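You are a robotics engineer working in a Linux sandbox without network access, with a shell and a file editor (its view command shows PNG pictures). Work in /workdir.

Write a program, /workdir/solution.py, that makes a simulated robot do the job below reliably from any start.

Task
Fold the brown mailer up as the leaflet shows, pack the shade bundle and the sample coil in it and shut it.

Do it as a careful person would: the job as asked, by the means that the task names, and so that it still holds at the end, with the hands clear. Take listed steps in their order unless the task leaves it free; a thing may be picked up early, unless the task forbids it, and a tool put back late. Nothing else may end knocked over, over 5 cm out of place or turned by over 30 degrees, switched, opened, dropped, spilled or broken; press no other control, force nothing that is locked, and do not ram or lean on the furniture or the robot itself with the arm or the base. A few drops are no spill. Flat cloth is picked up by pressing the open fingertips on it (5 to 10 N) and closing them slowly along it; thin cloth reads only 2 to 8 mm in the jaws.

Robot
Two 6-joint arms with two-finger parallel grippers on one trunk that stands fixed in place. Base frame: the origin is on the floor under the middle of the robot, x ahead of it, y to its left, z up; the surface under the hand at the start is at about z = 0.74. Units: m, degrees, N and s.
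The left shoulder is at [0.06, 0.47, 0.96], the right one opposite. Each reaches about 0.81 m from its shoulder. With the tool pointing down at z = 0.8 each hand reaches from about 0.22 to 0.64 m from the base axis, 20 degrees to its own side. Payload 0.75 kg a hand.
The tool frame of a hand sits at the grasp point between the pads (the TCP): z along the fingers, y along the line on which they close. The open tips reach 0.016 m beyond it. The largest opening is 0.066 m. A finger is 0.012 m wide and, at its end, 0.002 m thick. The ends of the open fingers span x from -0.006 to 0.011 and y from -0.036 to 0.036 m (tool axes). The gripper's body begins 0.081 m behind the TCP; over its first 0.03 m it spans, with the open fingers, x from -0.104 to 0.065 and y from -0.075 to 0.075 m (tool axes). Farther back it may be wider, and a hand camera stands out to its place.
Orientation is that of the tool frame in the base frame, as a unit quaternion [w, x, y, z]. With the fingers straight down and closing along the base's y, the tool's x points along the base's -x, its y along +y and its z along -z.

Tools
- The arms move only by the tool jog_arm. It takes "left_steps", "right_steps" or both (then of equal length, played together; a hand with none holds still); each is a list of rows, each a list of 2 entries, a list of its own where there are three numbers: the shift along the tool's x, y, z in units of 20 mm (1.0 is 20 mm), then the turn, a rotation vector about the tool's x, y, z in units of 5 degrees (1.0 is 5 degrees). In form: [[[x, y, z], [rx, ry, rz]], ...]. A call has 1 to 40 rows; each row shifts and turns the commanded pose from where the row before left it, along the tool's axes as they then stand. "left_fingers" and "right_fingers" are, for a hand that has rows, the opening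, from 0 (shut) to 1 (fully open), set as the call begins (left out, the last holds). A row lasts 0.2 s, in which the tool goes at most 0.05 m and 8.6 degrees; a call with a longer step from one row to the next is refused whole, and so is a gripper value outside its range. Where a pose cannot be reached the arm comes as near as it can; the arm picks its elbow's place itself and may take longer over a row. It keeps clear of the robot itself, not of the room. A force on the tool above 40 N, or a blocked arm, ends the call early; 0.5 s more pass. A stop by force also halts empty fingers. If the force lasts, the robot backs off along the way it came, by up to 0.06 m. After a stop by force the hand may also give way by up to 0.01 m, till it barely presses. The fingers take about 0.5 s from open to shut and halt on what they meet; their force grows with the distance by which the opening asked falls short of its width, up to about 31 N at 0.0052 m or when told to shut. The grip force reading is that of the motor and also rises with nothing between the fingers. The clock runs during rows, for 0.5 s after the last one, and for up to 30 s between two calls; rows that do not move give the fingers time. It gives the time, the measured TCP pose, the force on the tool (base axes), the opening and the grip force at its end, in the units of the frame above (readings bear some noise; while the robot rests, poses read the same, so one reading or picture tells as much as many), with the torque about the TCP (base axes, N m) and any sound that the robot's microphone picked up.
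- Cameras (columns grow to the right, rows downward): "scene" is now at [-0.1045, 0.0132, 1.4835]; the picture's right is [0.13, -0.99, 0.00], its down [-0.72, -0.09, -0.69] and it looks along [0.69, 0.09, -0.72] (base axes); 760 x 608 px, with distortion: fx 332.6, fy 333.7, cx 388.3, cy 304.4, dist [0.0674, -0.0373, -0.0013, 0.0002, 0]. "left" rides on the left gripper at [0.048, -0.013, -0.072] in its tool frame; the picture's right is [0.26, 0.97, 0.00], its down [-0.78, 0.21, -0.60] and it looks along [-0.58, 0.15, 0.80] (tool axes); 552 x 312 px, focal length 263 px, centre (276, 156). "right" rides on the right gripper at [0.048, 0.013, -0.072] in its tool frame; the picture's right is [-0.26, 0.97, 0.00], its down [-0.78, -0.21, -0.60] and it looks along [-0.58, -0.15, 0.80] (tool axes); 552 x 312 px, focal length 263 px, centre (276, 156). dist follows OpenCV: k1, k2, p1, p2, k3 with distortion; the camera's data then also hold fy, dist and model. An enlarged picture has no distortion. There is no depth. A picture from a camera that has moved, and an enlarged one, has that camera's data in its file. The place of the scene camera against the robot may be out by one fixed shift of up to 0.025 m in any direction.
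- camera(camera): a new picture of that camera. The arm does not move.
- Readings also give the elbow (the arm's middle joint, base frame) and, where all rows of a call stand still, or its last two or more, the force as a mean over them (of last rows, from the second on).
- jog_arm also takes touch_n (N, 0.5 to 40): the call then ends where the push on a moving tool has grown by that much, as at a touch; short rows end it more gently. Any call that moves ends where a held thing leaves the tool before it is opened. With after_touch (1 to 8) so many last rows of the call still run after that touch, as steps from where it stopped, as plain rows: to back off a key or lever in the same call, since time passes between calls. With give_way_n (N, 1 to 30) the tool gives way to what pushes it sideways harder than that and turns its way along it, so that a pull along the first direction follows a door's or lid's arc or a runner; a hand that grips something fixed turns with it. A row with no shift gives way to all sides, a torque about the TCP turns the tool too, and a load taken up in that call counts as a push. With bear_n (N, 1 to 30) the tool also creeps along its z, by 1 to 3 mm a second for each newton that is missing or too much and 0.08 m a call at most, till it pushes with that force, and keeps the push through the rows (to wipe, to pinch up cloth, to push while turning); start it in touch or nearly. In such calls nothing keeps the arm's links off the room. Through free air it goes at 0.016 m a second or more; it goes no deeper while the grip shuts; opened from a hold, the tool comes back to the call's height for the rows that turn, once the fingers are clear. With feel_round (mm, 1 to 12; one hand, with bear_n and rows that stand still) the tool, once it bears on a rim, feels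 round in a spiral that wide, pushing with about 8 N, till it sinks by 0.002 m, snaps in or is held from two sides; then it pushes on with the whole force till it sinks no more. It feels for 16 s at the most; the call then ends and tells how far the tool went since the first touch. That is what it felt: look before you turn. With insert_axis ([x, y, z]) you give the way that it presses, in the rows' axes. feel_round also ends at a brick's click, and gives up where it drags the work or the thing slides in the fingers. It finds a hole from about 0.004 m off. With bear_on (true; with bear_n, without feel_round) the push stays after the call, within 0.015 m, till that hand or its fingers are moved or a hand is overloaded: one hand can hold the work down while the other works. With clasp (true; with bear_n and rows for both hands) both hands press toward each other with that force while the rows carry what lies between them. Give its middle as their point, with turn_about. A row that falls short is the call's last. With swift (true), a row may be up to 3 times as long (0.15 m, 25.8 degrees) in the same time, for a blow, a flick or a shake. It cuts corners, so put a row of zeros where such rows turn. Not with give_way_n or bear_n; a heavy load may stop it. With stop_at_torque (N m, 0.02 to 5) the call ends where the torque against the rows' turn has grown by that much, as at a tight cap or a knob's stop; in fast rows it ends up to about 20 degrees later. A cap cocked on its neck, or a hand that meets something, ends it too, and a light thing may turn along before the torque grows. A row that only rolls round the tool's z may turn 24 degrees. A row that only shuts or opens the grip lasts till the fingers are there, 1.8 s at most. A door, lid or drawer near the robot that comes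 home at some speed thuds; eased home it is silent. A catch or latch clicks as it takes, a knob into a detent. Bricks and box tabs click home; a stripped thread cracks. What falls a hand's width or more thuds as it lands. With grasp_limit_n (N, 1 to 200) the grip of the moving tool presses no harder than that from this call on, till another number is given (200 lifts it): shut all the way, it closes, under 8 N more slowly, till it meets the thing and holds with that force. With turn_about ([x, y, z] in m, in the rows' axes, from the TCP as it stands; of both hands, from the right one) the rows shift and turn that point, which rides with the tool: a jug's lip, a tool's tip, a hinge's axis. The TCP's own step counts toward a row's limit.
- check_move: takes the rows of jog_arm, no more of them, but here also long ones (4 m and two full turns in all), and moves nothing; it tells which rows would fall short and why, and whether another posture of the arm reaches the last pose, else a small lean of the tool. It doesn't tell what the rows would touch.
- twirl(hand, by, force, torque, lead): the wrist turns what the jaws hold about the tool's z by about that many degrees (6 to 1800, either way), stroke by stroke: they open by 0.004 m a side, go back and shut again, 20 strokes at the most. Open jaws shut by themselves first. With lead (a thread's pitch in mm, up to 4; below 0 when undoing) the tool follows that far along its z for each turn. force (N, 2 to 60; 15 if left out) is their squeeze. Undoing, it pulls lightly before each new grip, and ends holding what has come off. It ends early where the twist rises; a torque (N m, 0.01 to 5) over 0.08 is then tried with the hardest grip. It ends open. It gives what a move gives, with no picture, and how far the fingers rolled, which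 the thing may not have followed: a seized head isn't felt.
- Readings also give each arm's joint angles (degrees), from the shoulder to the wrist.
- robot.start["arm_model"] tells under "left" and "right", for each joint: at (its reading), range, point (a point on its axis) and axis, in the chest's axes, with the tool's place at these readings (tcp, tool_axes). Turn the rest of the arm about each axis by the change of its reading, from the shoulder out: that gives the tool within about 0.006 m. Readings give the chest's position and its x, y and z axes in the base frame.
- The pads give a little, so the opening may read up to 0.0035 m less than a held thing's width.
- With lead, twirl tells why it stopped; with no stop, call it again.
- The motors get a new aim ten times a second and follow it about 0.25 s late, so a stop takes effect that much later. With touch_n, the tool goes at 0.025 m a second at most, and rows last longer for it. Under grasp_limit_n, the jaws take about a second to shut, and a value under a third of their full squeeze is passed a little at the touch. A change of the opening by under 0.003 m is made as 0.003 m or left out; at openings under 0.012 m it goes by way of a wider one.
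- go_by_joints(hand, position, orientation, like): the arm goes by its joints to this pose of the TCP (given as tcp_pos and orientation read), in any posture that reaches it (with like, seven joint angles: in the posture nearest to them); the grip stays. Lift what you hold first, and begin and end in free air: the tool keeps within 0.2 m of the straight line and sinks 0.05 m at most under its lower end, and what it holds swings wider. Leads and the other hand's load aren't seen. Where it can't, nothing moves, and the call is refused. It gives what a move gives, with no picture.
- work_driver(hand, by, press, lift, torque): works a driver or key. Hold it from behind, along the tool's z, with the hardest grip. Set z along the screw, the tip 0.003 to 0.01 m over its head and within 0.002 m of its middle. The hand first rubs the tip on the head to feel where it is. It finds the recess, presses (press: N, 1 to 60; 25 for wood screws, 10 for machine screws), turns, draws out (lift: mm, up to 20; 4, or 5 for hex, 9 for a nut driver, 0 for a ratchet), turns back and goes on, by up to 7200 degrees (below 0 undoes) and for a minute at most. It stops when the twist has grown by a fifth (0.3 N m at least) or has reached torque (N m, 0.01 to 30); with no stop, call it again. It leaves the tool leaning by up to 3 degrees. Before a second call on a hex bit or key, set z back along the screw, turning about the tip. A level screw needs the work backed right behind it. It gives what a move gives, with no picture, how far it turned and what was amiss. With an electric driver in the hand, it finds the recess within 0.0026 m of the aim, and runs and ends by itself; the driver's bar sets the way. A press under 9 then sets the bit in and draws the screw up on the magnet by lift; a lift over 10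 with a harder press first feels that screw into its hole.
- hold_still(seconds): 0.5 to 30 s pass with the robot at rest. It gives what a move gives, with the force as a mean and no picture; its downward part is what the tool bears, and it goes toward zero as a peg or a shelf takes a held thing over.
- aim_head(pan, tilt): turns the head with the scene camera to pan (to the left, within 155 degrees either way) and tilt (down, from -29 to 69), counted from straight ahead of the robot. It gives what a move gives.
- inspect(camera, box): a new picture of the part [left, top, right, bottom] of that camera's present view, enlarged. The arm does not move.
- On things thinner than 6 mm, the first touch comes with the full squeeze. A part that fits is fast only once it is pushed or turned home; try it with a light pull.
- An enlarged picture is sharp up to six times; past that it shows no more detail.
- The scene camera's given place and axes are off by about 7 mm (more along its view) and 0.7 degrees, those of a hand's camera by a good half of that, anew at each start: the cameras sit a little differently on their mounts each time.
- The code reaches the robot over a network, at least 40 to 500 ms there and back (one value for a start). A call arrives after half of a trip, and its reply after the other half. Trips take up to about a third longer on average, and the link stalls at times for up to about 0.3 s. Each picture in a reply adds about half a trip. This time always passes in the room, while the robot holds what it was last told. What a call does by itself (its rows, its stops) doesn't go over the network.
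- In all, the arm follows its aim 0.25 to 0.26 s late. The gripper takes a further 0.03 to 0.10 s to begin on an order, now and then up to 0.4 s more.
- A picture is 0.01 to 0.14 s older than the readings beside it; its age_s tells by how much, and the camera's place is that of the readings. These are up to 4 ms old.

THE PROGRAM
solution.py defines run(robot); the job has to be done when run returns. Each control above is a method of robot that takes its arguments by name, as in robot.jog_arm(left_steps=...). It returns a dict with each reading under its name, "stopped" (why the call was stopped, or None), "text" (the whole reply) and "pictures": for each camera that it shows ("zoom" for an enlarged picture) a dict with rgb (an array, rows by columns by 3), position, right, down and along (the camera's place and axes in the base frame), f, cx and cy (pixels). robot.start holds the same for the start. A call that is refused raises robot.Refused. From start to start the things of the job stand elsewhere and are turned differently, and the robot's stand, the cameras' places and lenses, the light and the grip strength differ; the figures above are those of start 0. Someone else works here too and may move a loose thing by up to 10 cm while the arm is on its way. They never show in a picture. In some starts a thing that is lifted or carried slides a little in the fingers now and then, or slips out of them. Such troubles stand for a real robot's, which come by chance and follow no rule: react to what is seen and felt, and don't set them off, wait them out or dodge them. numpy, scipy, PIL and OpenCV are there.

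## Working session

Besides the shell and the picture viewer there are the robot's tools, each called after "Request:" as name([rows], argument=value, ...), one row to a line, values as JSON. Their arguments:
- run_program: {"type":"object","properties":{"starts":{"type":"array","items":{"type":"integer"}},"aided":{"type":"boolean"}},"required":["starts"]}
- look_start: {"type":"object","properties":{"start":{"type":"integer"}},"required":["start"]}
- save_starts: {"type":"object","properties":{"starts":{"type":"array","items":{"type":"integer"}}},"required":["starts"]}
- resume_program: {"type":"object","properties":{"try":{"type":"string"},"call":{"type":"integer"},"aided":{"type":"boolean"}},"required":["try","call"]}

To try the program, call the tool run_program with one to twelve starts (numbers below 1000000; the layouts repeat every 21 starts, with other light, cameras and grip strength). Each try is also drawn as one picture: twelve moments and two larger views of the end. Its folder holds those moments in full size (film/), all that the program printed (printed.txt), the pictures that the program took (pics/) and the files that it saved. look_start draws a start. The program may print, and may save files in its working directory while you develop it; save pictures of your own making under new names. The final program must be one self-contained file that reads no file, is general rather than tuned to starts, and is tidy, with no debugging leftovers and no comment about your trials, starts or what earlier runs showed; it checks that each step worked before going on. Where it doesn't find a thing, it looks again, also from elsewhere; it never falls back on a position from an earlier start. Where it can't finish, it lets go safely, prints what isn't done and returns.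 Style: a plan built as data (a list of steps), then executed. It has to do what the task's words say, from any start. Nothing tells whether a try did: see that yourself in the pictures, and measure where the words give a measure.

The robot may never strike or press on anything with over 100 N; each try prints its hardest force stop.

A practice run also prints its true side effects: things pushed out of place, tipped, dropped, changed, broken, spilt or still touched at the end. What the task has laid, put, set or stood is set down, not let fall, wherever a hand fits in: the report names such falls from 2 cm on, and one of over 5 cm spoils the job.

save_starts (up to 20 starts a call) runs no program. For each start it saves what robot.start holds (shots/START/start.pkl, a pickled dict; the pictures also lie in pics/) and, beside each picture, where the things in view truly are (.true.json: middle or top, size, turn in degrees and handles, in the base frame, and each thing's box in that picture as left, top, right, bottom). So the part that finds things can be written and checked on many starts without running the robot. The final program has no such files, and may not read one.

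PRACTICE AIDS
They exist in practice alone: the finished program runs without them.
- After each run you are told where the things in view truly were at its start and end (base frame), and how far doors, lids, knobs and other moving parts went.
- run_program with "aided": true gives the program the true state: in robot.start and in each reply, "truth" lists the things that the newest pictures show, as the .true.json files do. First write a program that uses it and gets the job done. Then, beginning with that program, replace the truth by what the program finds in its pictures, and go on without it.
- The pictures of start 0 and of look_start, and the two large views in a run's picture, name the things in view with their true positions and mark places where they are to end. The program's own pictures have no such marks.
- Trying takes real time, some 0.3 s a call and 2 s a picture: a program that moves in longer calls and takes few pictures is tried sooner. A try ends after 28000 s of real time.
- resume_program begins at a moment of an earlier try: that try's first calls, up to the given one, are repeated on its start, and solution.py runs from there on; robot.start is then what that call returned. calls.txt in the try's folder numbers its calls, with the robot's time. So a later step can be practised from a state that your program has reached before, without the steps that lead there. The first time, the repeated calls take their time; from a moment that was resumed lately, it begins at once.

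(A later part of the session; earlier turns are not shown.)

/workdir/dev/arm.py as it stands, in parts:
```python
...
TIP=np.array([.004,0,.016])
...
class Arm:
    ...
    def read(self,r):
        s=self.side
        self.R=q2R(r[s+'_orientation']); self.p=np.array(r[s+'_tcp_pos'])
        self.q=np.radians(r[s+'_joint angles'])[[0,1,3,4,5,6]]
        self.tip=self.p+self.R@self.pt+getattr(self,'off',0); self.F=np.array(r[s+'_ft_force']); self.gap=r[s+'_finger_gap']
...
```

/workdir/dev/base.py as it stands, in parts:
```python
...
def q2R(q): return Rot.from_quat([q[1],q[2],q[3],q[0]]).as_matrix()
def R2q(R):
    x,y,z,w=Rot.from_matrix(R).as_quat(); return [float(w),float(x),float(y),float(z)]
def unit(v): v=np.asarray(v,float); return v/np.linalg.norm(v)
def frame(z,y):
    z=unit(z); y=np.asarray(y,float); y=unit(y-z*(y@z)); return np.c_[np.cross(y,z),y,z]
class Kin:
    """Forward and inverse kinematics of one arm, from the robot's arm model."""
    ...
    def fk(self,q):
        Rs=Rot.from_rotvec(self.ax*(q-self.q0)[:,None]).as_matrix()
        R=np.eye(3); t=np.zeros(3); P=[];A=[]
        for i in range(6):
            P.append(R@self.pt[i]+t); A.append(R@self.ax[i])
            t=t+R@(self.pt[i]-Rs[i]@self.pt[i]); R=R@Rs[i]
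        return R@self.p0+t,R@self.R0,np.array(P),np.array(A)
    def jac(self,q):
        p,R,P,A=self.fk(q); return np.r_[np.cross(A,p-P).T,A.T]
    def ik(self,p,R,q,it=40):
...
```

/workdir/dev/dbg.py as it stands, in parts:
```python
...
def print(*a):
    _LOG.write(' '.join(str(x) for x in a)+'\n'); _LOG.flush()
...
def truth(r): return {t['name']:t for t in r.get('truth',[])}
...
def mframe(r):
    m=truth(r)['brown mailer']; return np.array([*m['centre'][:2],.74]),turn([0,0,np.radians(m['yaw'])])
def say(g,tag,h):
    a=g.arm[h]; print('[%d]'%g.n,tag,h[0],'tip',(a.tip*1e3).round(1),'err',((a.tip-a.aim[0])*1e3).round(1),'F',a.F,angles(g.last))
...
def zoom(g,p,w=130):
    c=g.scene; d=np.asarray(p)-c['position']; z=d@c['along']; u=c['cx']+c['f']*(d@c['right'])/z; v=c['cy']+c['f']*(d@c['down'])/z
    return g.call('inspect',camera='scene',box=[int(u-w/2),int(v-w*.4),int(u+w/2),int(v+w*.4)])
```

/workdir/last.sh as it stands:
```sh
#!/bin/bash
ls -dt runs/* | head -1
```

```bash
cd /workdir; cat $(./last.sh)/log.txt | cut -c1-170; cat > dev/fitk.py <<'E'
exec(open('/workdir/dev/base.py').read())
import pickle,sys
np.set_printoptions(precision=2,suppress=True,linewidth=200)
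S,log=pickle.load(open(sys.argv[1]+'/rec.pkl','rb'))
for h in('left','right'):
    K=Kin(S,h); E=[];T=[]
    for c,r in log:
        if h not in c or r['stopped']: continue
        q=np.radians(r[h+'_joint angles'])[[0,1,3,4,5,6]]
        qm,_=K.ik(np.array(r[h+'_tcp_pos']),q2R(r[h+'_orientation']),q)
        qc,e=K.ik(*c[h][0],q); E.append(qc-qm)
        T.append(K.jac(q).T@np.r_[r[h+'_ft_force'],r[h+'_moment']])
    E=np.array(E);T=np.array(T)
    for j in range(6):
        k,b=np.polyfit(E[:,j],T[:,j],1); k2,b2=np.polyfit(T[:,j],E[:,j],1)
        print(h,j,'K %.0f / %.0f  bias %.2f  corr %.2f  Tstd %.2f'%(-k,-1/k2,np.degrees(b2),np.corrcoef(E[:,j],T[:,j])[0,1],T[:,j].std()))
E
python3 dev/fitk.py $(./last.sh)
```

```text
  [87] stopped in row 3 (right hand): the force on the tool passed its limit at 46 N (the readings are from after the stop); the commanded pose is now the measured one
left 0 K 54 / 86  bias 0.01  corr -0.79  Tstd 0.56
left 1 K 50 / 362  bias -0.51  corr -0.37  Tstd 1.59
left 2 K 165 / 193  bias -0.39  corr -0.92  Tstd 1.92
left 3 K 24 / 109  bias -0.02  corr -0.47  Tstd 0.31
left 4 K 65 / 271  bias 0.08  corr -0.49  Tstd 1.13
left 5 K 4 / 14  bias -0.01  corr -0.52  Tstd 0.06
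right 0 K 45 / 92  bias 0.05  corr -0.70  Tstd 0.54
right 1 K 98 / 271  bias -0.59  corr -0.60  Tstd 1.75
right 2 K 163 / 216  bias -0.25  corr -0.87  Tstd 1.84
right 3 K 15 / 110  bias -0.05  corr -0.36  Tstd 0.30
right 4 K 107 / 228  bias -0.22  corr -0.68  Tstd 1.22
right 5 K 4 / 10  bias -0.03  corr -0.65  Tstd 0.05
```

```bash
cd /workdir; cat > dev/fitk.py <<'E'
exec(open('/workdir/dev/base.py').read())
import pickle,sys
np.set_printoptions(precision=2,suppress=True,linewidth=200)
S,log=pickle.load(open(sys.argv[1]+'/rec.pkl','rb'))
for h in('left','right'):
  for wm in (0,5):
    K=Kin(S,h); A=[];B=[]
    for c,r in log[:80]:
        if h not in c or r['stopped']: continue
        q=np.radians(r[h+'_joint angles'])[[0,1,3,4,5,6]]
        qm,_=K.ik(np.array(r[h+'_tcp_pos']),q2R(r[h+'_orientation']),q)
        qc,e=K.ik(*c[h][0],q); Ji=np.linalg.inv(K.jac(q).T); w=np.array([1,1,1,wm,wm,wm])
        A.append(w[:,None]*np.c_[-Ji*(qc-qm),Ji]); B.append(w*np.r_[r[h+'_ft_force'],r[h+'_moment']])
    A=np.vstack(A);B=np.concatenate(B); x=np.linalg.lstsq(A,B,rcond=None)[0]
    print(h,x[:6],x[6:],(A@x-B).reshape(-1,6).std(0),B.reshape(-1,6).std(0))
for c,r in log[20:26]: print(r['left_ft_force'],r['left_moment'],r['left_tcp_pos'],r['left_orientation'],c['left'][0][0]*1e3)
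E
python3 dev/fitk.py $(./last.sh)
```

```text
left [ 63.83 122.06  84.14 -14.8   47.08 -11.48] [-2.32 -1.39  0.55  2.98  1.18  2.15] [2.4  2.22 3.38 0.   0.   0.  ] [5.21 3.89 5.33 0.   0.   0.  ]
left [31.86 89.13 44.    8.61 33.27 -6.6 ] [-0.14 -2.08 -0.26 -0.01  0.36  0.04] [3.16 2.34 3.88 2.04 2.42 1.16] [5.21 3.89 5.33 0.32 0.38 0.25]
right [ 30.74 132.01  92.69 -17.78  64.38   3.6 ] [-3.06 -1.06  0.64  3.49  1.15  2.77] [2.45 2.3  3.64 0.   0.   0.  ] [4.63 3.35 6.42 0.   0.   0.  ]
right [20.37 98.54 50.32  0.87 44.25 -1.58] [-0.22 -2.05 -0.44 -0.01  0.16  0.05] [2.82 2.09 4.44 1.85 2.47 1.01] [4.63 3.35 6.42 0.35 0.37 0.26]
[3.4, -5.0, 9.3] [-0.11, 0.12, 0.15] [0.3122, 0.195, 0.7535] [-0.256, 0.006, 0.967, -0.012] [311.91 201.39 750.81]
[-6.7, 2.0, 9.8] [-0.1, 0.05, 0.0] [0.3123, 0.1958, 0.7535] [-0.263, -0.007, 0.965, -0.002] [322.68 198.1  752.46]
[4.0, -4.2, 2.2] [0.0, 0.02, 0.11] [0.3126, 0.198, 0.7537] [-0.257, 0.007, 0.966, 0.008] [313.37 197.53 759.92]
[5.0, -1.3, 1.2] [0.05, 0.06, -0.09] [0.3107, 0.1972, 0.7538] [-0.255, -0.014, 0.967, 0.006] [310.28 193.15 760.23]
[3.4, -3.4, 9.0] [0.0, 0.1, 0.08] [0.3104, 0.1977, 0.7536] [-0.261, 0.004, 0.965, -0.012] [309.84 203.26 750.21]
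[-1.4, 1.8, -0.8] [-0.03, 0.07, -0.05] [0.3149, 0.1972, 0.7545] [-0.244, 0.003, 0.97, 0.013] [320.62 189.73 763.29]
```

```bash
cd /workdir; cat > dev/fitk.py <<'E'
exec(open('/workdir/dev/base.py').read())
import pickle,sys
from scipy.optimize import lsq_linear
np.set_printoptions(precision=2,suppress=True,linewidth=200)
S,log=pickle.load(open(sys.argv[1]+'/rec.pkl','rb'))
for h in('left','right'):
  for wm in (0,.03):
    K=Kin(S,h); A=[];B=[]
    for c,r in log[:80]:
        if h not in c or r['stopped']: continue
        q=np.radians(r[h+'_joint angles'])[[0,1,3,4,5,6]]; J=K.jac(q)
        tau=J.T@np.r_[r[h+'_ft_force'],r[h+'_moment']]; w=np.array([1,1,1,wm,wm,wm])
        d=np.r_[c[h][0][0]-r[h+'_tcp_pos'],Rot.from_matrix(c[h][0][1]@q2R(r[h+'_orientation']).T).as_rotvec()]
        A.append(w[:,None]*np.c_[-J*tau,J]); B.append(w*d)
    A=np.vstack(A);B=np.concatenate(B); x=np.linalg.lstsq(A,B,rcond=None)[0]
    print(h,1/x[:6],np.degrees(x[6:]),(A@x-B).reshape(-1,6).std(0)*1e3,B.reshape(-1,6).std(0)*1e3)
E
python3 dev/fitk.py $(./last.sh)
```

```text
left [ 130.65  271.05 3125.29   27.45   89.44   -0.01] [   0.11   -0.73   -0.56    0.02    0.56 -328.14] [2.18 1.49 2.49 0.   0.   0.  ] [3.64 3.31 3.74 0.   0.   0.  ]
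left [ 129.46  277.48 2416.64   28.4    89.39   26.74] [ 0.13 -0.71 -0.59 -0.03  0.54  0.14] [2.21 1.47 2.49 0.23 0.24 0.37] [3.64 3.31 3.74 0.23 0.23 0.21]
right [ 181.05  258.22 2698.46   30.07   81.39   -0.01] [  0.29  -0.41  -0.9   -0.45   1.11 170.33] [1.75 1.82 2.12 0.   0.   0.  ] [3.39 3.14 4.31 0.   0.   0.  ]
right [ 169.98  259.4  2135.93   31.85   85.05   50.21] [ 0.24 -0.49 -0.78 -0.4   0.94  0.45] [1.71 1.87 2.13 0.22 0.25 0.34] [3.39 3.14 4.31 0.22 0.29 0.17]
```

```bash
cd /workdir; cat > /tmp/k.py <<'E'
exec(open('/workdir/dev/base.py').read())
exec(open('/workdir/dev/arm.py').read())
import pickle
def lean(d,tilt,y):
    t=np.radians(tilt); return frame(-unit(d)*np.sin(t)-np.array([0,0,np.cos(t)]),y)
S=pickle.load(open('/workdir/shots/2/start.pkl','rb'))
K=Kin(S,'right'); X=np.array([0,-1.,0]); R=lean(X,38,-X); tip=np.array([.369,-.2695,.741])
q,e=K.ik(tip-R@TIP,R,K.q0); p,R1,P,A=K.fk(q); Jv=np.cross(A,tip-P).T
print(np.degrees(q))
for k in ([60,265,200,60,60,10],[43,265,227,78,37,10],[60,265,130,30,80,10]):
    C=Jv@np.diag(1/np.array(k))@Jv.T; print(np.linalg.inv(C)@[-.0005,0,-.0096], np.linalg.inv(C)@[-.0024,.0112,-.001])
E
python3 /tmp/k.py
```

```text
[ 12.2159  30.7599 126.4685  72.8425  39.0582 -53.0641]
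[  6.8616   7.4884 -20.1694] [ 4.9086  9.8204 -9.3777]
[  5.1046   6.057  -16.045 ] [ 5.0054  8.3315 -7.7224]
[  7.1725   7.2069 -22.0497] [ 3.4604  8.587  -9.092 ]
```

```bash
cd /workdir; cat > dev/arm.py <<'E'
REC=[]
TIP=np.array([.004,0,.016])
SIDES=('left','right')
UP=np.array([0,0,1.])
LAG={'left':([.05,-.84,-.77,0,.32,.08],[.22,.52,.5,.1,.1,.25]),'right':([-.17,-.88,-.33,.37,-.2,-.48],[.25,.5,.48,.3,.1,.45])}
STIFF=np.array([80,350,270,80,80,14.])
def rotvec(R): return Rot.from_matrix(R).as_rotvec()
def turn(v): return Rot.from_rotvec(v).as_matrix()
class Arm:
    def __init__(self,start,side):
        self.side=side; self.pt=TIP; self.trim=np.zeros(3); self.off=np.zeros(3); self.kin=Kin(start,side); self.read(start)
        self.bias,self.fric=np.radians(LAG[side]); self.dir=np.zeros(6); self.push=np.zeros(3)
    def read(self,r):
        s=self.side
        self.R=q2R(r[s+'_orientation']); self.p=np.array(r[s+'_tcp_pos'])
        self.q=np.radians(r[s+'_joint angles'])[[0,1,3,4,5,6]]
        self.tip=self.p+self.R@self.pt+self.off; self.F=np.array(r[s+'_ft_force']); self.gap=r[s+'_finger_gap']
    def use(self,pt):
        pt=np.asarray(pt,float); self.aim=(self.aim[0]+self.aim[1]@(pt-self.pt),self.aim[1]); self.tip=self.tip+self.R@(pt-self.pt); self.pt=pt
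    def path(self,way,step):
        p,R=self.aim; f=self.push; n=[]
        for p1,R1,f1 in way:
            n.append(max(1,int(np.ceil(max(np.linalg.norm(p1-p)/step,np.linalg.norm(rotvec(R.T@R1))/np.radians(5),np.linalg.norm(f1-f)/4))))); p,R,f=p1,R1,f1
        return n
    def rows(self,way,counts):
        p,R=self.aim; rows=[]; q=self.qa; f=self.push
        for (p1,R1,f1),n in zip(way,counts):
            w=rotvec(R.T@R1)
            for k in range(1,n+1):
                Rk=R@turn(w*k/n); tip=p+(p1-p)*k/n-self.off+self.trim
                q1,e=self.kin.ik(tip-Rk@self.pt,Rk,q)
                if e>1e-3 or np.abs(q1-q).max()>.35: raise RuntimeError('IK trouble %s %s %s'%(self.side,e,np.degrees(q1)))
                self.dir=np.clip(self.dir+(q1-q)/np.radians(.1),-1,1); q=q1
                _,_,P,A=self.kin.fk(q); give=np.cross(A,tip-P)@(f+(f1-f)*k/n)/STIFF
                pc,Rc,_,_=self.kin.fk(q+self.bias+self.fric*self.dir+give)
                rows.append([list(self.cmd[1].T@(pc-self.cmd[0])/.02),list(np.degrees(rotvec(self.cmd[1].T@Rc))/5)])
                self.cmd=(pc,Rc)
            p,R,f=p1,R1,f1
        self.aim=(p,R); self.qa=q; self.push=f
        return rows
class Rig:
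    def __init__(self,robot):
        self.robot=robot; self.arm={h:Arm(robot.start,h) for h in SIDES}; self.last=robot.start; self.n=0
        for a in self.arm.values():
            a.cmd=a.kin.fk(a.q+a.bias)[:2]; a.aim=(a.tip,a.R); a.qa=a.q
    def call(self,name,**k):
        r=getattr(self.robot,name)(**k); self.n+=1
        if 'left_tcp_pos' in r:
            self.last=r
            for a in self.arm.values(): a.read(r)
        if r.get('stopped'):
            for a in self.arm.values():
                if a.side+'_steps' in k: a.cmd=(a.p,a.R); a.aim=(a.tip,a.R); a.qa=a.q; a.push=np.zeros(3)
        snd=[l for l in r['text'].split('\n') if not l.startswith(('left_','right_','time_s','chest','head pan','taken','left joints','right joints','stops so far')) and 'times; it has' not in l]
        if snd: print('  [%d]'%self.n,' | '.join(snd)[:200])
        return r
    def jump(self,h,tip,R,like=None):
        a=self.arm[h]; p=np.asarray(tip)-R@a.pt-a.off
        k={} if like is None else {'like':like}
        self.call('go_by_joints',hand=h,position=list(p),orientation=R2q(R),**k)
        a.trim=np.zeros(3); a.cmd=(p,R); a.aim=(np.asarray(tip,float),R); a.qa=a.kin.ik(p,R,a.q)[0]; a.push=np.zeros(3)
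    def move(self,step=.02,grip={},rest=0,**ways):
        ways={h:[(np.asarray(w[0],float),w[1],np.asarray(w[2] if len(w)>2 else (0,0,0),float)) for w in ws] for h,ws in ways.items()}
        counts=np.max([self.arm[h].path(w,step) for h,w in ways.items()],axis=0)
        rows={h:self.arm[h].rows(w,counts)+[[[0,0,0],[0,0,0]]]*rest for h,w in ways.items()}
        for i in range(0,sum(counts)+rest,40):
            k={h+'_steps':rr[i:i+40] for h,rr in rows.items()}
            k.update({h+'_fingers':g for h,g in grip.items()})
            r=self.call('jog_arm',**k)
            if r['stopped']: break
        return r
    def grip(self,**g):
        k={}
        for h,v in g.items(): k[h+'_steps']=[[[0,0,0],[0,0,0]]]*3; k[h+'_fingers']=v
        return self.call('jog_arm',**k)
    def touch(self,h,p,R,z0=.006,dz=.002):
        a=self.arm[h]; p=np.array(p); p[2]+=z0
        self.move(**{h:[(p+UP*.006,R),(p,R)]}); a.trim+=a.aim[0]-a.tip
        for i in range(14):
            z=a.tip[2]; p[2]-=dz; self.move(**{h:[(p,R)]})
            if a.tip[2]-p[2]>.0015 and z-a.tip[2]<.0005: break
        return a.tip[2]
E
cat >> dev/dbg.py <<'E'
def now(g,n): return truth(g.last).get('brown mailer '+n,{}).get('now',-99)
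def hold(g,h,p,R,f):
    z=g.touch(h,p,R); p=np.array(p); p[2]=z; g.move(**{h:[(p,R,f)]}); say(g,'hold',h); return p
def lift(g,h,hinge,d,r,R,name,top=25,pre=7,tan=2):
    a=g.arm[h]; Z=UP
    e=hinge+d*r; e[2]=.74
    g.move(**{h:[(e+d*.008+Z*.02,R)]})
    z0=g.touch(h,e+d*.007,R); e[2]=z0+.0006; say(g,'z0 %.4f'%z0,h)
    for x,f in ((7,0),(4,0),(2,0),(0,0),(0,pre/2),(0,pre)):
        g.move(**{h:[(e+d*x/1e3,R,-d*f)]}); a.trim[2]+=.7*(a.aim[0]-a.tip)[2]
    say(g,'in',h)
    for t in np.radians(np.linspace(0,top,7)[1:]):
        u=d*np.cos(t)+Z*np.sin(t); n=-d*np.sin(t)+Z*np.cos(t)
        g.move(step=.004,**{h:[(e-d*r+r*u,R,-u*pre+n*tan)]}); say(g,'up %.0f'%np.degrees(t),h)
        if t>.1 and now(g,name)<1.5: return False
    return True
def arc(hinge,d,r,t0,t1,R,back=.0015,tan=0):
    Z=UP
    return [(hinge+r*(d*np.cos(t)+Z*np.sin(t))+back*(d*np.sin(t)-Z*np.cos(t)),R,tan*(-d*np.sin(t)+Z*np.cos(t))) for t in np.radians(np.linspace(t0,t1,int(abs(t1-t0)/6)+2))]
E
cat > dev/e1.py <<'E'
def run(robot):
    g=Rig(robot); c,M=mframe(robot.start); W=lambda x,y,z:c+M@np.array([x,y,z])/1e3
    X,Y,Z=M.T
    g.grip(left=0,right=1); a=g.arm['right']; a.use((.004,-.033,.016))
    RL=lean(Y-X,42,Y-X); RR=lean(-Y,18,Y)
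    g.jump('left',W(-30,-5,60),RL); g.jump('right',W(40,-130,60),RR)
    g.call('aim_head',pan=-5,tilt=55)
    g.scene=g.call('camera',camera='scene')['pictures']['scene']
    hold(g,'left',W(-30,-5,3),RL,-Z*18-Y*3)
    for pre in (7,10):
        c,M=mframe(g.last); H=W(40,-51.5,1.5)
        if lift(g,'right',H,-Y,.0585,RR,'front wall',42,pre): break
    else: return
    zoom(g,W(0,-60,0),160)
    g.move(right=[(W(40,-115,42),RR)]); say(g,'rel','right')
    if now(g,'front wall')<8: return
    g.move(right=[(W(40,-120,5),RR)]); say(g,'rel','right')
    g.move(right=[(W(40,-102,5),RR)],step=.005); say(g,'under','right')
    t0=5
    for t in (60,90,110):
        g.move(right=arc(H,-Y,.05,t0,t,RR)); say(g,'fold %d'%t,'right')
        t0=max(5,t-60); g.move(right=arc(H,-Y,.05,t,t0,RR)); say(g,'rel','right')
        if t==60: a.use((.004,0,.016)); g.grip(right=0); g.move(right=arc(H,-Y,.05,t0,t0,RR)); 
    g.call('hold_still',seconds=10); say(g,'wait','right')
    zoom(g,W(0,-60,0),160)
    for t in (125,140):
        g.move(right=arc(H,-Y,.05,t0,t,RR)); say(g,'fold %d'%t,'right')
        g.move(right=arc(H,-Y,.05,t,t0,RR)); say(g,'rel','right')
    g.call('hold_still',seconds=20); say(g,'wait','right')
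    g.move(right=arc(H,-Y,.05,t0,t,RR)); say(g,'fold %d'%t,'right')
    g.call('hold_still',seconds=20); say(g,'wait','right')
    g.move(right=arc(H,-Y,.05,t,t0,RR)); say(g,'rel','right')
    g.call('hold_still',seconds=20); say(g,'wait','right')
    zoom(g,W(0,-60,0),160)
E
cat dev/base.py dev/arm.py dev/dbg.py dev/e1.py > solution.py
```

```text
(no output)
```

Request:
run_program(starts=[9], aided=true)

```text
start 9: the program ran to its end; ended at 41 s after 37 calls; force stops 0; side effects: mailer is still touched; picture: runs/013_start9/film.png
truly, at the start (base frame, m): brown mailer middle [0.375, -0.029, 0.741], turned -38.0 degrees; shade bundle middle [0.354, -0.317, 0.748], turned -120.0 degrees; brown mailer inside top [0.378, -0.026, 0.743], turned -38.0 degrees; sample coil middle [0.368, 0.335, 0.749], turned -146.0 degrees; brown mailer right front ear middle [0.415, -0.161, 0.741], turned to -0.0 degrees (shut 90.0, open 0.0); brown mailer front wall middle [0.326, -0.092, 0.741], turned to 0.0 degrees (shut 90.0, open 0.0); brown mailer left back ear middle [0.335, 0.103, 0.741], turned to 0.0 degrees (shut 90.0, open 0.0); brown mailer right outer wall middle [0.472, -0.104, 0.741], turned to -0.0 degrees (shut 90.0, open 0.0); brown mailer left lid wing middle [0.392, 0.162, 0.741], turned to 0.0 degrees (shut 90.0, open 0.0); brown mailer right wall top middle [0.498, -0.124, 0.741], turned to -0.0 degrees (shut 90.0, open 0.0); brown mailer left wall top middle [0.252, 0.067, 0.741], turned to -0.0 degrees (shut 90.0, open 0.0); brown mailer left outer wall middle [0.278, 0.047, 0.741], turned to -0.0 degrees (shut 90.0, open 0.0); brown mailer left inner wall middle [0.227, 0.087, 0.741], turned to -0.0 degrees (shut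 90.0, open 0.0); brown mailer right inner wall middle [0.523, -0.144, 0.741], turned to -0.0 degrees (shut 90.0, open 0.0); brown mailer back wall middle [0.425, 0.035, 0.741], turned to -0.0 degrees (shut 90.0, open 0.0); brown mailer lid middle [0.474, 0.098, 0.741], turned to -0.0 degrees (shut 90.0, open 0.0)
truly, at the end (base frame, m): brown mailer middle [0.38, -0.024, 0.741], turned -33.0 degrees; shade bundle middle [0.354, -0.317, 0.748], turned -120.0 degrees; brown mailer inside top [0.382, -0.021, 0.743], turned -33.0 degrees; sample coil middle [0.368, 0.335, 0.749], turned -146.0 degrees; brown mailer front wall middle [0.336, -0.092, 0.741], turned to 0.0 degrees (shut 90.0, open 0.0); brown mailer back wall middle [0.424, 0.044, 0.742], turned to 0.0 degrees (shut 90.0, open 0.0); brown mailer right front ear middle [0.43, -0.152, 0.742], turned to 0.0 degrees (shut 90.0, open 0.0); brown mailer left outer wall middle [0.277, 0.043, 0.742], turned to 0.1 degrees (shut 90.0, open 0.0); brown mailer left back ear middle [0.329, 0.104, 0.742], turned to 0.1 degrees (shut 90.0, open 0.0); brown mailer left front ear middle [0.242, -0.029, 0.742], turned to 0.0 degrees (shut 90.0, open 0.0); brown mailer right outer wall middle [0.483, -0.091, 0.742], turned to 0.1 degrees (shut 90.0, open 0.0); brown mailer left wall top middle [0.249, 0.061, 0.742], turned to -0.0 degrees (shut 90.0, open 0.0); brown mailer right wall top middle [0.51, -0.109, 0.742], turned to -0.0 degrees (shut 90.0, open 0.0); brown mailer lid middle [0.467, 0.11, 0.742], turned to -0.0 degrees (shut 90.0, open 0.0); brown mailer left inner wall middle [0.222, 0.079, 0.742], turned to -0.0 degrees (shut 90.0, open 0.0); brown mailer right back ear middle [0.517, -0.019, 0.742], turned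 to 0.0 degrees (shut 90.0, open 0.0)
truly, parts that move: brown mailer right front ear turns from 90 (shut) to 0 (open) degrees: -0 at the start, -0 to -0 on the way, 0 at the end; brown mailer front wall turns from 90 (shut) to 0 (open) degrees: 0 at the start, 0 to 7.2 on the way, 0 at the end; brown mailer left back ear turns from 90 (shut) to 0 (open) degrees: 0 at the start, 0 to 0.1 on the way, 0.1 at the end; brown mailer right outer wall turns from 90 (shut) to 0 (open) degrees: -0 at the start, -0 to 0.1 on the way, 0.1 at the end; brown mailer left lid wing turns from 90 (shut) to 0 (open) degrees: 0 at the start, 0 to 0 on the way, 0 at the end; brown mailer right wall top turns from 90 (shut) to 0 (open) degrees: -0 at the start, -0 to -0 on the way, -0 at the end; brown mailer left wall top turns from 90 (shut) to 0 (open) degrees: -0 at the start, -0 to -0 on the way, -0 at the end; brown mailer left outer wall turns from 90 (shut) to 0 (open) degrees: -0 at the start, -0 to 0.1 on the way, 0.1 at the end
```

```bash
cd /workdir; cat $(./last.sh)/log.txt | cut -c1-170; ls $(./last.sh)/pics/*zoom.png
```

```text
[10] hold l tip [348.3 -15.5 744.3] err [ 0.1 -1.1 -0.2] F [ 3.4 -1.5  7.5] M[0.376, -0.029, 0.741] -38.0 t0 
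[15] z0 0.7430 r tip [ 335.4 -145.9  743. ] err [-0.1 -0.1  3. ] F [-1.5 -3.2 13.5] M[0.375, -0.029, 0.741] -38.0 t0 
[21] in r tip [ 342.1 -138.7  744.4] err [2.3 1.6 0.9] F [-4.6 -5.9  2. ] M[0.377, -0.028, 0.741] -36.0 t0 
[22] up 7 r tip [ 343.2 -137.8  748.8] err [ 3.2  2.1 -1.9] F [-1.4 -3.  -4.5] M[0.377, -0.027, 0.741] -36.0 t0 F=3
[23] up 14 r tip [ 344.3 -136.2  754.3] err [ 3.4  2.7 -3.4] F [-1.5 -0.4 -5.9] M[0.377, -0.027, 0.741] -36.0 t0 
[28] z0 0.7427 r tip [ 337.1 -144.   742.7] err [-1.6 -0.2  2.7] F [ -8.9 -11.8  16.7] M[0.377, -0.027, 0.741] -36.0 t0 
[34] in r tip [ 347.8 -133.4  745.1] err [4.8 4.9 1.8] F [-3.3 -7.3  3.9] M[0.38, -0.024, 0.741] -33.0 t0 
[35] up 7 r tip [ 348.1 -133.   747.6] err [ 4.8  4.9 -2.8] F [-2.4 -4.9 -3.7] M[0.38, -0.024, 0.741] -33.0 t0 F=2
[36] up 14 r tip [ 348.4 -132.7  753. ] err [ 4.2  4.2 -4.5] F [-1.3 -3.7 -5.8] M[0.38, -0.024, 0.741] -33.0 t0 F=7
[37] up 21 r tip [ 350.7 -125.6  765.6] err [5.2 9.6 1.3] F [ 0.  -0.5 -2.6] M[0.38, -0.024, 0.741] -33.0 t0 ls: cannot access 'runs/013_start9/pics/*zoom.png': No such file or directory
```

```bash
cd /workdir; cat > dev/e1.py <<'E'
def run(robot):
    g=Rig(robot); c,M=mframe(robot.start); W=lambda x,y,z:c+M@np.array([x,y,z])/1e3
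    X,Y,Z=M.T
    g.grip(left=0,right=1); a=g.arm['right']; a.use((.004,-.033,.016))
    RL=lean(-X,15,-X); RR=lean(X+.3*Y,35,-X)
    g.jump('left',W(-50,0,60),RL); g.jump('right',W(235,25,60),RR)
    g.call('aim_head',pan=-5,tilt=55)
    g.scene=g.call('camera',camera='scene')['pictures']['scene']
    hold(g,'left',W(-50,0,3),RL,-Z*15+X*2)
    c,M=mframe(g.last); H=W(93.3,25,1.5)
    if not lift(g,'right',H,X,.1233,RR,'right outer wall',48,5,1): return
    zoom(g,W(100,0,30),200)
    g.move(right=[(W(205,25,95),RR)]); say(g,'rel','right')
    g.call('hold_still',seconds=3); say(g,'wait','right')
    zoom(g,W(100,0,30),200)
E
cat dev/base.py dev/arm.py dev/dbg.py dev/e1.py > solution.py
```

```text
(no output)
```

Request:
run_program(starts=[2], aided=true)

```text
start 2: the program ran to its end; ended at 29 s after 21 calls; force stops 0; side effects: mailer is still touched; picture: runs/014_start2/film.png
truly, at the start (base frame, m): brown mailer middle [0.341, -0.035, 0.741], turned -90.0 degrees; shade bundle middle [0.622, -0.321, 0.748], turned -50.0 degrees; brown mailer inside top [0.345, -0.035, 0.743], turned -90.0 degrees; sample coil middle [0.448, 0.323, 0.749], turned 30.0 degrees; brown mailer right inner wall middle [0.342, -0.223, 0.741], turned to -0.0 degrees (shut 90.0, open 0.0); brown mailer right wall top middle [0.342, -0.191, 0.741], turned to -0.0 degrees (shut 90.0, open 0.0); brown mailer right outer wall middle [0.342, -0.158, 0.741], turned to -0.0 degrees (shut 90.0, open 0.0); brown mailer right back ear middle [0.421, -0.147, 0.741], turned to 0.0 degrees (shut 90.0, open 0.0); brown mailer left wall top middle [0.341, 0.121, 0.741], turned to -0.0 degrees (shut 90.0, open 0.0); brown mailer right front ear middle [0.262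, -0.147, 0.741], turned to -0.0 degrees (shut 90.0, open 0.0); brown mailer left inner wall middle [0.341, 0.153, 0.741], turned to -0.0 degrees (shut 90.0, open 0.0); brown mailer left outer wall middle [0.341, 0.088, 0.741], turned to -0.0 degrees (shut 90.0, open 0.0); brown mailer left front ear middle [0.262, 0.077, 0.741], turned to -0.0 degrees (shut 90.0, open 0.0); brown mailer left back ear middle [0.421, 0.078, 0.741], turned to 0.0 degrees (shut 90.0, open 0.0); brown mailer right lid wing middle [0.502, -0.138, 0.741], turned to 0.0 degrees (shut 90.0, open 0.0); brown mailer back wall middle [0.423, -0.035, 0.741], turned to -0.0 degrees (shut 90.0, open 0.0)
truly, at the end (base frame, m): brown mailer middle [0.341, -0.033, 0.741], turned -90.0 degrees; shade bundle middle [0.622, -0.321, 0.748], turned -50.0 degrees; brown mailer inside top [0.345, -0.033, 0.743], turned -90.0 degrees; sample coil middle [0.448, 0.323, 0.749], turned 30.0 degrees; brown mailer right inner wall middle [0.342, -0.221, 0.743], turned to 1.1 degrees (shut 90.0, open 0.0); brown mailer right wall top middle [0.342, -0.189, 0.742], turned to 1.0 degrees (shut 90.0, open 0.0); brown mailer left outer wall middle [0.341, 0.09, 0.742], turned to 0.0 degrees (shut 90.0, open 0.0); brown mailer right outer wall middle [0.342, -0.156, 0.742], turned to 0.2 degrees (shut 90.0, open 0.0); brown mailer front wall middle [0.261, -0.034, 0.742], turned to 0.0 degrees (shut 90.0, open 0.0); brown mailer back wall middle [0.422, -0.033, 0.742], turned to 0.0 degrees (shut 90.0, open 0.0); brown mailer left front ear middle [0.262, 0.079, 0.742], turned to 0.0 degrees (shut 90.0, open 0.0); brown mailer right back ear middle [0.421, -0.146, 0.742], turned to 0.0 degrees (shut 90.0, open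 0.0); brown mailer left back ear middle [0.421, 0.079, 0.742], turned to 0.0 degrees (shut 90.0, open 0.0); brown mailer left wall top middle [0.341, 0.122, 0.742], turned to -0.0 degrees (shut 90.0, open 0.0); brown mailer right front ear middle [0.262, -0.146, 0.742], turned to 0.0 degrees (shut 90.0, open 0.0); brown mailer left inner wall middle [0.341, 0.154, 0.742], turned to -0.0 degrees (shut 90.0, open 0.0)
truly, parts that move: brown mailer right inner wall turns from 90 (shut) to 0 (open) degrees: -0 at the start, -0 to 1.1 on the way, 1.1 at the end; brown mailer right wall top turns from 90 (shut) to 0 (open) degrees: -0 at the start, -0 to 1 on the way, 1 at the end; brown mailer right outer wall turns from 90 (shut) to 0 (open) degrees: -0 at the start, -0 to 0.2 on the way, 0.2 at the end; brown mailer right back ear turns from 90 (shut) to 0 (open) degrees: 0 at the start, 0 to 0 on the way, 0 at the end; brown mailer left wall top turns from 90 (shut) to 0 (open) degrees: -0 at the start, -0 to -0 on the way, -0 at the end; brown mailer right front ear turns from 90 (shut) to 0 (open) degrees: -0 at the start, -0 to -0 on the way, 0 at the end; brown mailer left inner wall turns from 90 (shut) to 0 (open) degrees: -0 at the start, -0 to -0 on the way, -0 at the end; brown mailer left outer wall turns from 90 (shut) to 0 (open) degrees: -0 at the start, -0 to -0 on the way, 0 at the end
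```

```bash
cd /workdir; cat $(./last.sh)/log.txt | cut -c1-170; ls $(./last.sh)/pics/*zoom.png
```

```text
[9] hold l tip [335.9  12.4 745. ] err [-5.1 -2.6 -2.3] F [ 0.5 -1.   1.2] M[0.341, -0.035, 0.741] -90.0 t0 
[14] z0 0.7429 r tip [ 365.2 -258.7  742.9] err [-0.8 -0.1  2.9] F [-3.8 -4.8 14.5] M[0.341, -0.035, 0.741] -90.0 t0 
[20] in r tip [ 366.8 -250.5  743.5] err [ 0.8  1.1 -0.1] F [-1.  -4.6  1.8] M[0.341, -0.034, 0.741] -90.0 t0 
[21] up 8 r tip [ 361.5 -242.6  760.3] err [-4.5  7.8 -0.5] F [ 3.3  0.9 -2.9] M[0.341, -0.033, 0.741] -90.0 t0 Rt=1 Ri=1ls: cannot access 'runs/014_start2/pics/*zoom.png': No such file or directory
```

```bash
cd /workdir; python3 - <<'E'
s=open('dev/arm.py').read()
s=s.replace("""                self.dir=np.clip(self.dir+(q1-q)/np.radians(.1),-1,1); q=q1
                _,_,P,A=self.kin.fk(q); give=np.cross(A,tip-P)@(f+(f1-f)*k/n)/STIFF
""","""                _,_,P,A=self.kin.fk(q1); give=np.cross(A,tip-P)@(f+(f1-f)*k/n)/STIFF
                self.dir=np.clip(self.dir+(q1+give-q-self.give)/np.radians(.1),-1,1); q=q1; self.give=give
""").replace("self.push=np.zeros(3)\n    def read","self.push=np.zeros(3); self.give=np.zeros(6)\n    def read").replace("a.push=np.zeros(3)","a.push=np.zeros(3); a.give=np.zeros(6)")
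s=s[:s.index("    def touch")]+'''    def touch(self,h,p,R,f=5):
        a=self.arm[h]; p=np.array(p)
        self.move(**{h:[(p+UP*.016,R),(p+UP*.008,R)]}); a.trim+=a.aim[0]-a.tip; f0=a.F[2]
        for i in range(5):
            self.move(step=.004,**{h:[(p,R),(p,R,-UP*f)]})
            if a.F[2]-f0>f*.6 and a.tip[2]>p[2]-.002: break
            p[2]=min(p[2],a.tip[2])
        return a.tip[2]
'''
open('dev/arm.py','w').write(s)
s=open('dev/dbg.py').read()
s=s.replace("z=g.touch(h,p,R); p=np.array(p); p[2]=z; g.move","z=g.touch(h,p,R); p=np.array(p); p[2]=min(z,p[2]); g.move")
open('dev/dbg.py','w').write(s)
E
cat dev/base.py dev/arm.py dev/dbg.py dev/e1.py > solution.py
```

```text
(no output)
```

Request:
run_program(starts=[2], aided=true)

```text
start 2: the program ran to its end; ended at 28 s after 19 calls; force stops 0; side effects: mailer is still touched; picture: runs/015_start2/film.png
truly, at the start (base frame, m): brown mailer middle [0.341, -0.035, 0.741], turned -90.0 degrees; shade bundle middle [0.622, -0.321, 0.748], turned -50.0 degrees; brown mailer inside top [0.345, -0.035, 0.743], turned -90.0 degrees; sample coil middle [0.448, 0.323, 0.749], turned 30.0 degrees; brown mailer right inner wall middle [0.342, -0.223, 0.741], turned to -0.0 degrees (shut 90.0, open 0.0); brown mailer right wall top middle [0.342, -0.191, 0.741], turned to -0.0 degrees (shut 90.0, open 0.0); brown mailer right outer wall middle [0.342, -0.158, 0.741], turned to -0.0 degrees (shut 90.0, open 0.0); brown mailer right back ear middle [0.421, -0.147, 0.741], turned to 0.0 degrees (shut 90.0, open 0.0); brown mailer left wall top middle [0.341, 0.121, 0.741], turned to -0.0 degrees (shut 90.0, open 0.0); brown mailer right front ear middle [0.262, -0.147, 0.741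], turned to -0.0 degrees (shut 90.0, open 0.0); brown mailer left inner wall middle [0.341, 0.153, 0.741], turned to -0.0 degrees (shut 90.0, open 0.0); brown mailer left outer wall middle [0.341, 0.088, 0.741], turned to -0.0 degrees (shut 90.0, open 0.0); brown mailer left front ear middle [0.262, 0.077, 0.741], turned to -0.0 degrees (shut 90.0, open 0.0); brown mailer left back ear middle [0.421, 0.078, 0.741], turned to 0.0 degrees (shut 90.0, open 0.0); brown mailer right lid wing middle [0.502, -0.138, 0.741], turned to 0.0 degrees (shut 90.0, open 0.0); brown mailer back wall middle [0.423, -0.035, 0.741], turned to -0.0 degrees (shut 90.0, open 0.0)
truly, at the end (base frame, m): brown mailer middle [0.341, -0.035, 0.741], turned -90.0 degrees; shade bundle middle [0.622, -0.321, 0.748], turned -50.0 degrees; brown mailer inside top [0.345, -0.035, 0.743], turned -90.0 degrees; sample coil middle [0.448, 0.323, 0.749], turned 30.0 degrees; brown mailer right inner wall middle [0.342, -0.223, 0.743], turned to 0.9 degrees (shut 90.0, open 0.0); brown mailer right wall top middle [0.342, -0.191, 0.742], turned to 0.8 degrees (shut 90.0, open 0.0); brown mailer left outer wall middle [0.341, 0.088, 0.741], turned to 0.0 degrees (shut 90.0, open 0.0); brown mailer right outer wall middle [0.342, -0.158, 0.742], turned to 0.1 degrees (shut 90.0, open 0.0); brown mailer back wall middle [0.423, -0.035, 0.741], turned to 0.0 degrees (shut 90.0, open 0.0); brown mailer front wall middle [0.261, -0.035, 0.742], turned to 0.0 degrees (shut 90.0, open 0.0); brown mailer left back ear middle [0.421, 0.078, 0.742], turned to 0.0 degrees (shut 90.0, open 0.0); brown mailer left front ear middle [0.262, 0.077, 0.742], turned to 0.0 degrees (shut 90.0, open 0.0); brown mailer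 left wall top middle [0.341, 0.121, 0.742], turned to -0.0 degrees (shut 90.0, open 0.0); brown mailer right back ear middle [0.421, -0.147, 0.742], turned to 0.0 degrees (shut 90.0, open 0.0); brown mailer left inner wall middle [0.341, 0.153, 0.742], turned to -0.0 degrees (shut 90.0, open 0.0); brown mailer right front ear middle [0.262, -0.148, 0.742], turned to 0.0 degrees (shut 90.0, open 0.0)
truly, parts that move: brown mailer right inner wall turns from 90 (shut) to 0 (open) degrees: -0 at the start, -0 to 2.9 on the way, 0.9 at the end; brown mailer right wall top turns from 90 (shut) to 0 (open) degrees: -0 at the start, -0 to 3.2 on the way, 0.8 at the end; brown mailer right outer wall turns from 90 (shut) to 0 (open) degrees: -0 at the start, -0 to 3.5 on the way, 0.1 at the end; brown mailer right back ear turns from 90 (shut) to 0 (open) degrees: 0 at the start, 0 to 0 on the way, 0 at the end; brown mailer left wall top turns from 90 (shut) to 0 (open) degrees: -0 at the start, -0 to -0 on the way, -0 at the end; brown mailer right front ear turns from 90 (shut) to 0 (open) degrees: -0 at the start, -0 to -0 on the way, 0 at the end; brown mailer left inner wall turns from 90 (shut) to 0 (open) degrees: -0 at the start, -0 to -0 on the way, -0 at the end; brown mailer left outer wall turns from 90 (shut) to 0 (open) degrees: -0 at the start, -0 to -0 on the way, 0 at the end
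```

```bash
cd /workdir; cat $(./last.sh)/log.txt | cut -c1-170; ls $(./last.sh)/pics/*zoom.png
```

```text
[8] hold l tip [339.9  13.1 743.2] err [-1.1 -1.9  0.2] F [ 2.4  0.  14.9] M[0.341, -0.035, 0.741] -90.0 t0 
[11] z0 0.7426 r tip [ 366.8 -259.   742.6] err [ 0.8 -0.4  2.6] F [ 1.2 -2.4 15.4] M[0.341, -0.035, 0.741] -90.0 t0 
[17] in r tip [ 365.5 -250.8  743.6] err [-0.5  0.8  0.4] F [-2.2 -6.2  3.4] M[0.341, -0.035, 0.741] -90.0 t0 
[18] up 8 r tip [ 364.4 -249.6  758.2] err [-1.6  0.8 -2.2] F [ 1.5 -2.9 -3.2] M[0.341, -0.035, 0.741] -90.0 t0 Ro=4 Rt=3 Ri=3
[19] up 16 r tip [ 360.5 -240.4  775.4] err [-5.5  6.4 -1.8] F [-1.2 -0.9 -4.4] M[0.341, -0.035, 0.741] -90.0 t0 Rt=1 Ri=1ls: cannot access 'runs/015_start2/pics/*zoom.png': No such file or directory
```

```bash
cd /workdir; cat > dev/e1.py <<'E'
def run(robot):
    g=Rig(robot); c,M=mframe(robot.start); W=lambda x,y,z:c+M@np.array([x,y,z])/1e3
    X,Y,Z=M.T; h='right'
    g.grip(left=0,right=1); a=g.arm['right']; a.use((.004,-.033,.016))
    RL=lean(Y,35,Y); RR=lean(-Y,8,Y)
    g.jump('left',W(20,15,60),RL); g.jump('right',W(22,-130,60),RR)
    g.call('aim_head',pan=-5,tilt=55)
    g.scene=g.call('camera',camera='scene')['pictures']['scene']
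    hold(g,'left',W(20,15,3),RL,-Z*20-Y*4)
    for tilt,pre,tan,top,step in ((8,9,3,20,.01),(8,14,4,30,.02),(18,14,4,30,.02)):
        RR=lean(-Y,tilt,Y)
        c,M=mframe(g.last); X,Y,Z=M.T; d=-Y; r=.0585
        e=W(22,-110,0)
        g.move(right=[(e+d*.008+Z*.02,RR)])
        z0=g.touch(h,e+d*.005,RR); e[2]=z0; say(g,'z0 %.4f'%z0,h)
        for x,f in ((5,0),(0,0),(0,pre/2),(0,pre)):
            g.move(**{h:[(e+d*x/1e3,RR,-d*f)]}); a.trim[2]+=.7*(a.aim[0]-a.tip)[2]; say(g,'in',h)
        way=[]
        for t in np.radians(np.linspace(0,top,4)[1:]):
            u=d*np.cos(t)+Z*np.sin(t); n=-d*np.sin(t)+Z*np.cos(t); way.append((e-d*r+r*u,RR,-u*pre+n*tan))
        g.move(step=step,right=way); say(g,'up',h)
        g.call('hold_still',seconds=2); say(g,'wait',h)
        zoom(g,W(0,-60,0),100)
        g.move(right=[(a.aim[0]+d*.02,RR)]); say(g,'rel',h)
        if now(g,'front wall')>4: break
E
cat dev/base.py dev/arm.py dev/dbg.py dev/e1.py > solution.py
```

```text
(no output)
```

Request:
run_program(starts=[9], aided=true)

```text
start 9: the program ran to its end; ended at 41 s after 31 calls; force stops 0; side effects: mailer is still touched; picture: runs/016_start9/film.png
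truly, at the start (base frame, m): brown mailer middle [0.375, -0.029, 0.741], turned -38.0 degrees; shade bundle middle [0.354, -0.317, 0.748], turned -120.0 degrees; brown mailer inside top [0.378, -0.026, 0.743], turned -38.0 degrees; sample coil middle [0.368, 0.335, 0.749], turned -146.0 degrees; brown mailer right front ear middle [0.415, -0.161, 0.741], turned to -0.0 degrees (shut 90.0, open 0.0); brown mailer front wall middle [0.326, -0.092, 0.741], turned to 0.0 degrees (shut 90.0, open 0.0); brown mailer left back ear middle [0.335, 0.103, 0.741], turned to 0.0 degrees (shut 90.0, open 0.0); brown mailer right outer wall middle [0.472, -0.104, 0.741], turned to -0.0 degrees (shut 90.0, open 0.0); brown mailer left lid wing middle [0.392, 0.162, 0.741], turned to 0.0 degrees (shut 90.0, open 0.0); brown mailer right wall top middle [0.498, -0.124, 0.741], turned to -0.0 degrees (shut 90.0, open 0.0); brown mailer left wall top middle [0.252, 0.067, 0.741], turned to -0.0 degrees (shut 90.0, open 0.0); brown mailer left outer wall middle [0.278, 0.047, 0.741], turned to -0.0 degrees (shut 90.0, open 0.0); brown mailer left inner wall middle [0.227, 0.087, 0.741], turned to -0.0 degrees (shut 90.0, open 0.0); brown mailer right inner wall middle [0.523, -0.144, 0.741], turned to -0.0 degrees (shut 90.0, open 0.0); brown mailer back wall middle [0.425, 0.035, 0.741], turned to -0.0 degrees (shut 90.0, open 0.0); brown mailer lid middle [0.474, 0.098, 0.741], turned to -0.0 degrees (shut 90.0, open 0.0)
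truly, at the end (base frame, m): brown mailer middle [0.376, -0.028, 0.741], turned -38.0 degrees; shade bundle middle [0.354, -0.317, 0.748], turned -120.0 degrees; brown mailer inside top [0.379, -0.025, 0.743], turned -38.0 degrees; sample coil middle [0.368, 0.335, 0.749], turned -146.0 degrees; brown mailer front wall middle [0.327, -0.092, 0.744], turned to 4.7 degrees (shut 90.0, open 0.0); brown mailer back wall middle [0.426, 0.036, 0.741], turned to 0.0 degrees (shut 90.0, open 0.0); brown mailer right front ear middle [0.417, -0.16, 0.744], turned to 0.0 degrees (shut 90.0, open 0.0); brown mailer right outer wall middle [0.474, -0.103, 0.742], turned to 0.2 degrees (shut 90.0, open 0.0); brown mailer right back ear middle [0.514, -0.034, 0.742], turned to 0.0 degrees (shut 90.0, open 0.0); brown mailer right wall top middle [0.5, -0.123, 0.742], turned to -0.0 degrees (shut 90.0, open 0.0); brown mailer lid middle [0.474, 0.099, 0.742], turned to 0.0 degrees (shut 90.0, open 0.0); brown mailer left front ear middle [0.239, -0.022, 0.744], turned to 0.0 degrees (shut 90.0, open 0.0); brown mailer left back ear middle [0.336, 0.104, 0.742], turned to 0.0 degrees (shut 90.0, open 0.0); brown mailer left outer wall middle [0.279, 0.047, 0.741], turned to 0.0 degrees (shut 90.0, open 0.0); brown mailer right lid wing middle [0.556, 0.036, 0.742], turned to 0.0 degrees (shut 90.0, open 0.0); brown mailer right inner wall middle [0.525, -0.143, 0.742], turned to -0.0 degrees (shut 90.0, open 0.0)
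truly, parts that move: brown mailer right front ear turns from 90 (shut) to 0 (open) degrees: -0 at the start, -0 to -0 on the way, 0 at the end; brown mailer front wall turns from 90 (shut) to 0 (open) degrees: 0 at the start, 0 to 19.5 on the way, 4.7 at the end; brown mailer left back ear turns from 90 (shut) to 0 (open) degrees: 0 at the start, 0 to 0 on the way, 0 at the end; brown mailer right outer wall turns from 90 (shut) to 0 (open) degrees: -0 at the start, -0 to 0.2 on the way, 0.2 at the end; brown mailer left lid wing turns from 90 (shut) to 0 (open) degrees: 0 at the start, 0 to 0 on the way, 0 at the end; brown mailer right wall top turns from 90 (shut) to 0 (open) degrees: -0 at the start, -0 to -0 on the way, -0 at the end; brown mailer left wall top turns from 90 (shut) to 0 (open) degrees: -0 at the start, -0 to -0 on the way, -0 at the end; brown mailer left outer wall turns from 90 (shut) to 0 (open) degrees: -0 at the start, -0 to -0 on the way, 0 at the end
```

```bash
cd /workdir; cat $(./last.sh)/log.txt | cut -c1-170; ls $(./last.sh)/pics/*zoom.png
```

```text
[9] hold l tip [402.  -28.  740.7] err [ 2.   1.5 -0.2] F [ 5.8  1.4 20.5] M[0.375, -0.029, 0.741] -38.0 t0 
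[12] z0 0.7415 r tip [ 323.6 -131.8  741.5] err [2.  1.4 1.5] F [ 3.   1.6 10.5] M[0.375, -0.029, 0.741] -38.0 t0 
[13] in r tip [ 322.4 -132.3  742.4] err [0.8 0.8 0.9] F [-0.3 -0.7 -2.6] M[0.375, -0.029, 0.741] -38.0 t0 
[14] in r tip [ 324.4 -129.3  742.2] err [-0.2 -0.   0.6] F [-4.2 -3.9  2.3] M[0.375, -0.029, 0.741] -38.0 t0 
[15] in r tip [ 324.8 -128.7  742.1] err [0.1 0.5 0.5] F [-4.9 -7.4  1.1] M[0.375, -0.029, 0.741] -38.0 t0 
[16] in r tip [ 325.2 -128.8  741.9] err [0.5 0.5 0.3] F [-6.4 -9.5  0.3] M[0.375, -0.029, 0.741] -38.0 t0 
[17] up r tip [ 325.4 -127.7  752.1] err [-1.4 -1.3 -9.4] F [-5.2 -6.8 -4.9] M[0.375, -0.029, 0.741] -38.0 t0 F=10
[18] wait r tip [ 325.4 -127.5  753.3] err [-1.4 -1.  -8.2] F [-6.4 -8.3 -5.3] M[0.375, -0.029, 0.741] -38.0 t0 F=11
[20] rel r tip [ 313.5 -142.5  757.9] err [-1.  -0.3 -3.7] F [ 3.9  4.3 -2.5] M[0.375, -0.029, 0.741] -38.0 t0 
[23] z0 0.7416 r tip [ 324.5 -129.8  741.6] err [3.  3.3 1.6] F [1.7 2.  9.5] M[0.375, -0.029, 0.741] -38.0 t0 
[24] in r tip [ 323.3 -130.6  741.8] err [1.8 2.5 0.2] F [ 0.3 -0.6 -1.3] M[0.375, -0.029, 0.741] -38.0 t0 
[25] in r tip [ 323.8 -128.8  741.6] err [-0.9  0.5 -0. ] F [-6.2 -8.   5.8] M[0.375, -0.029, 0.741] -38.0 t0 
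[26] in r tip [ 324.5 -128.2  741.8] err [-0.1  1.   0.2] F [-5.4 -8.6 -0.6] M[0.375, -0.029, 0.741] -38.0 t0 
[27] in r tip [ 325.4 -127.2  742.1] err [0.7 2.1 0.4] F [ -6.8 -10.5  -1.3] M[0.376, -0.028, 0.741] -38.0 t0 
[28] up r tip [ 326.9 -124.9  759.7] err [ -2.5  -1.9 -11.2] F [ -7.8 -11.1  -4.9] M[0.376, -0.028, 0.741] -38.0 t0 F=18
[29] wait r tip [ 327.5 -124.6  761.2] err [-1.9 -1.5 -9.7] F [ -8.1 -11.   -3.6] M[0.376, -0.028, 0.741] -38.0 t0 F=20
[31] rel r tip [ 318.7 -137.8  767.8] err [ 1.5  1.  -3.1] F [ 4.   4.6 -2.9] M[0.376, -0.028, 0.741] -38.0 t0 F=5
runs/016_start9/pics/023_zoom.png
runs/016_start9/pics/037_zoom.png
```

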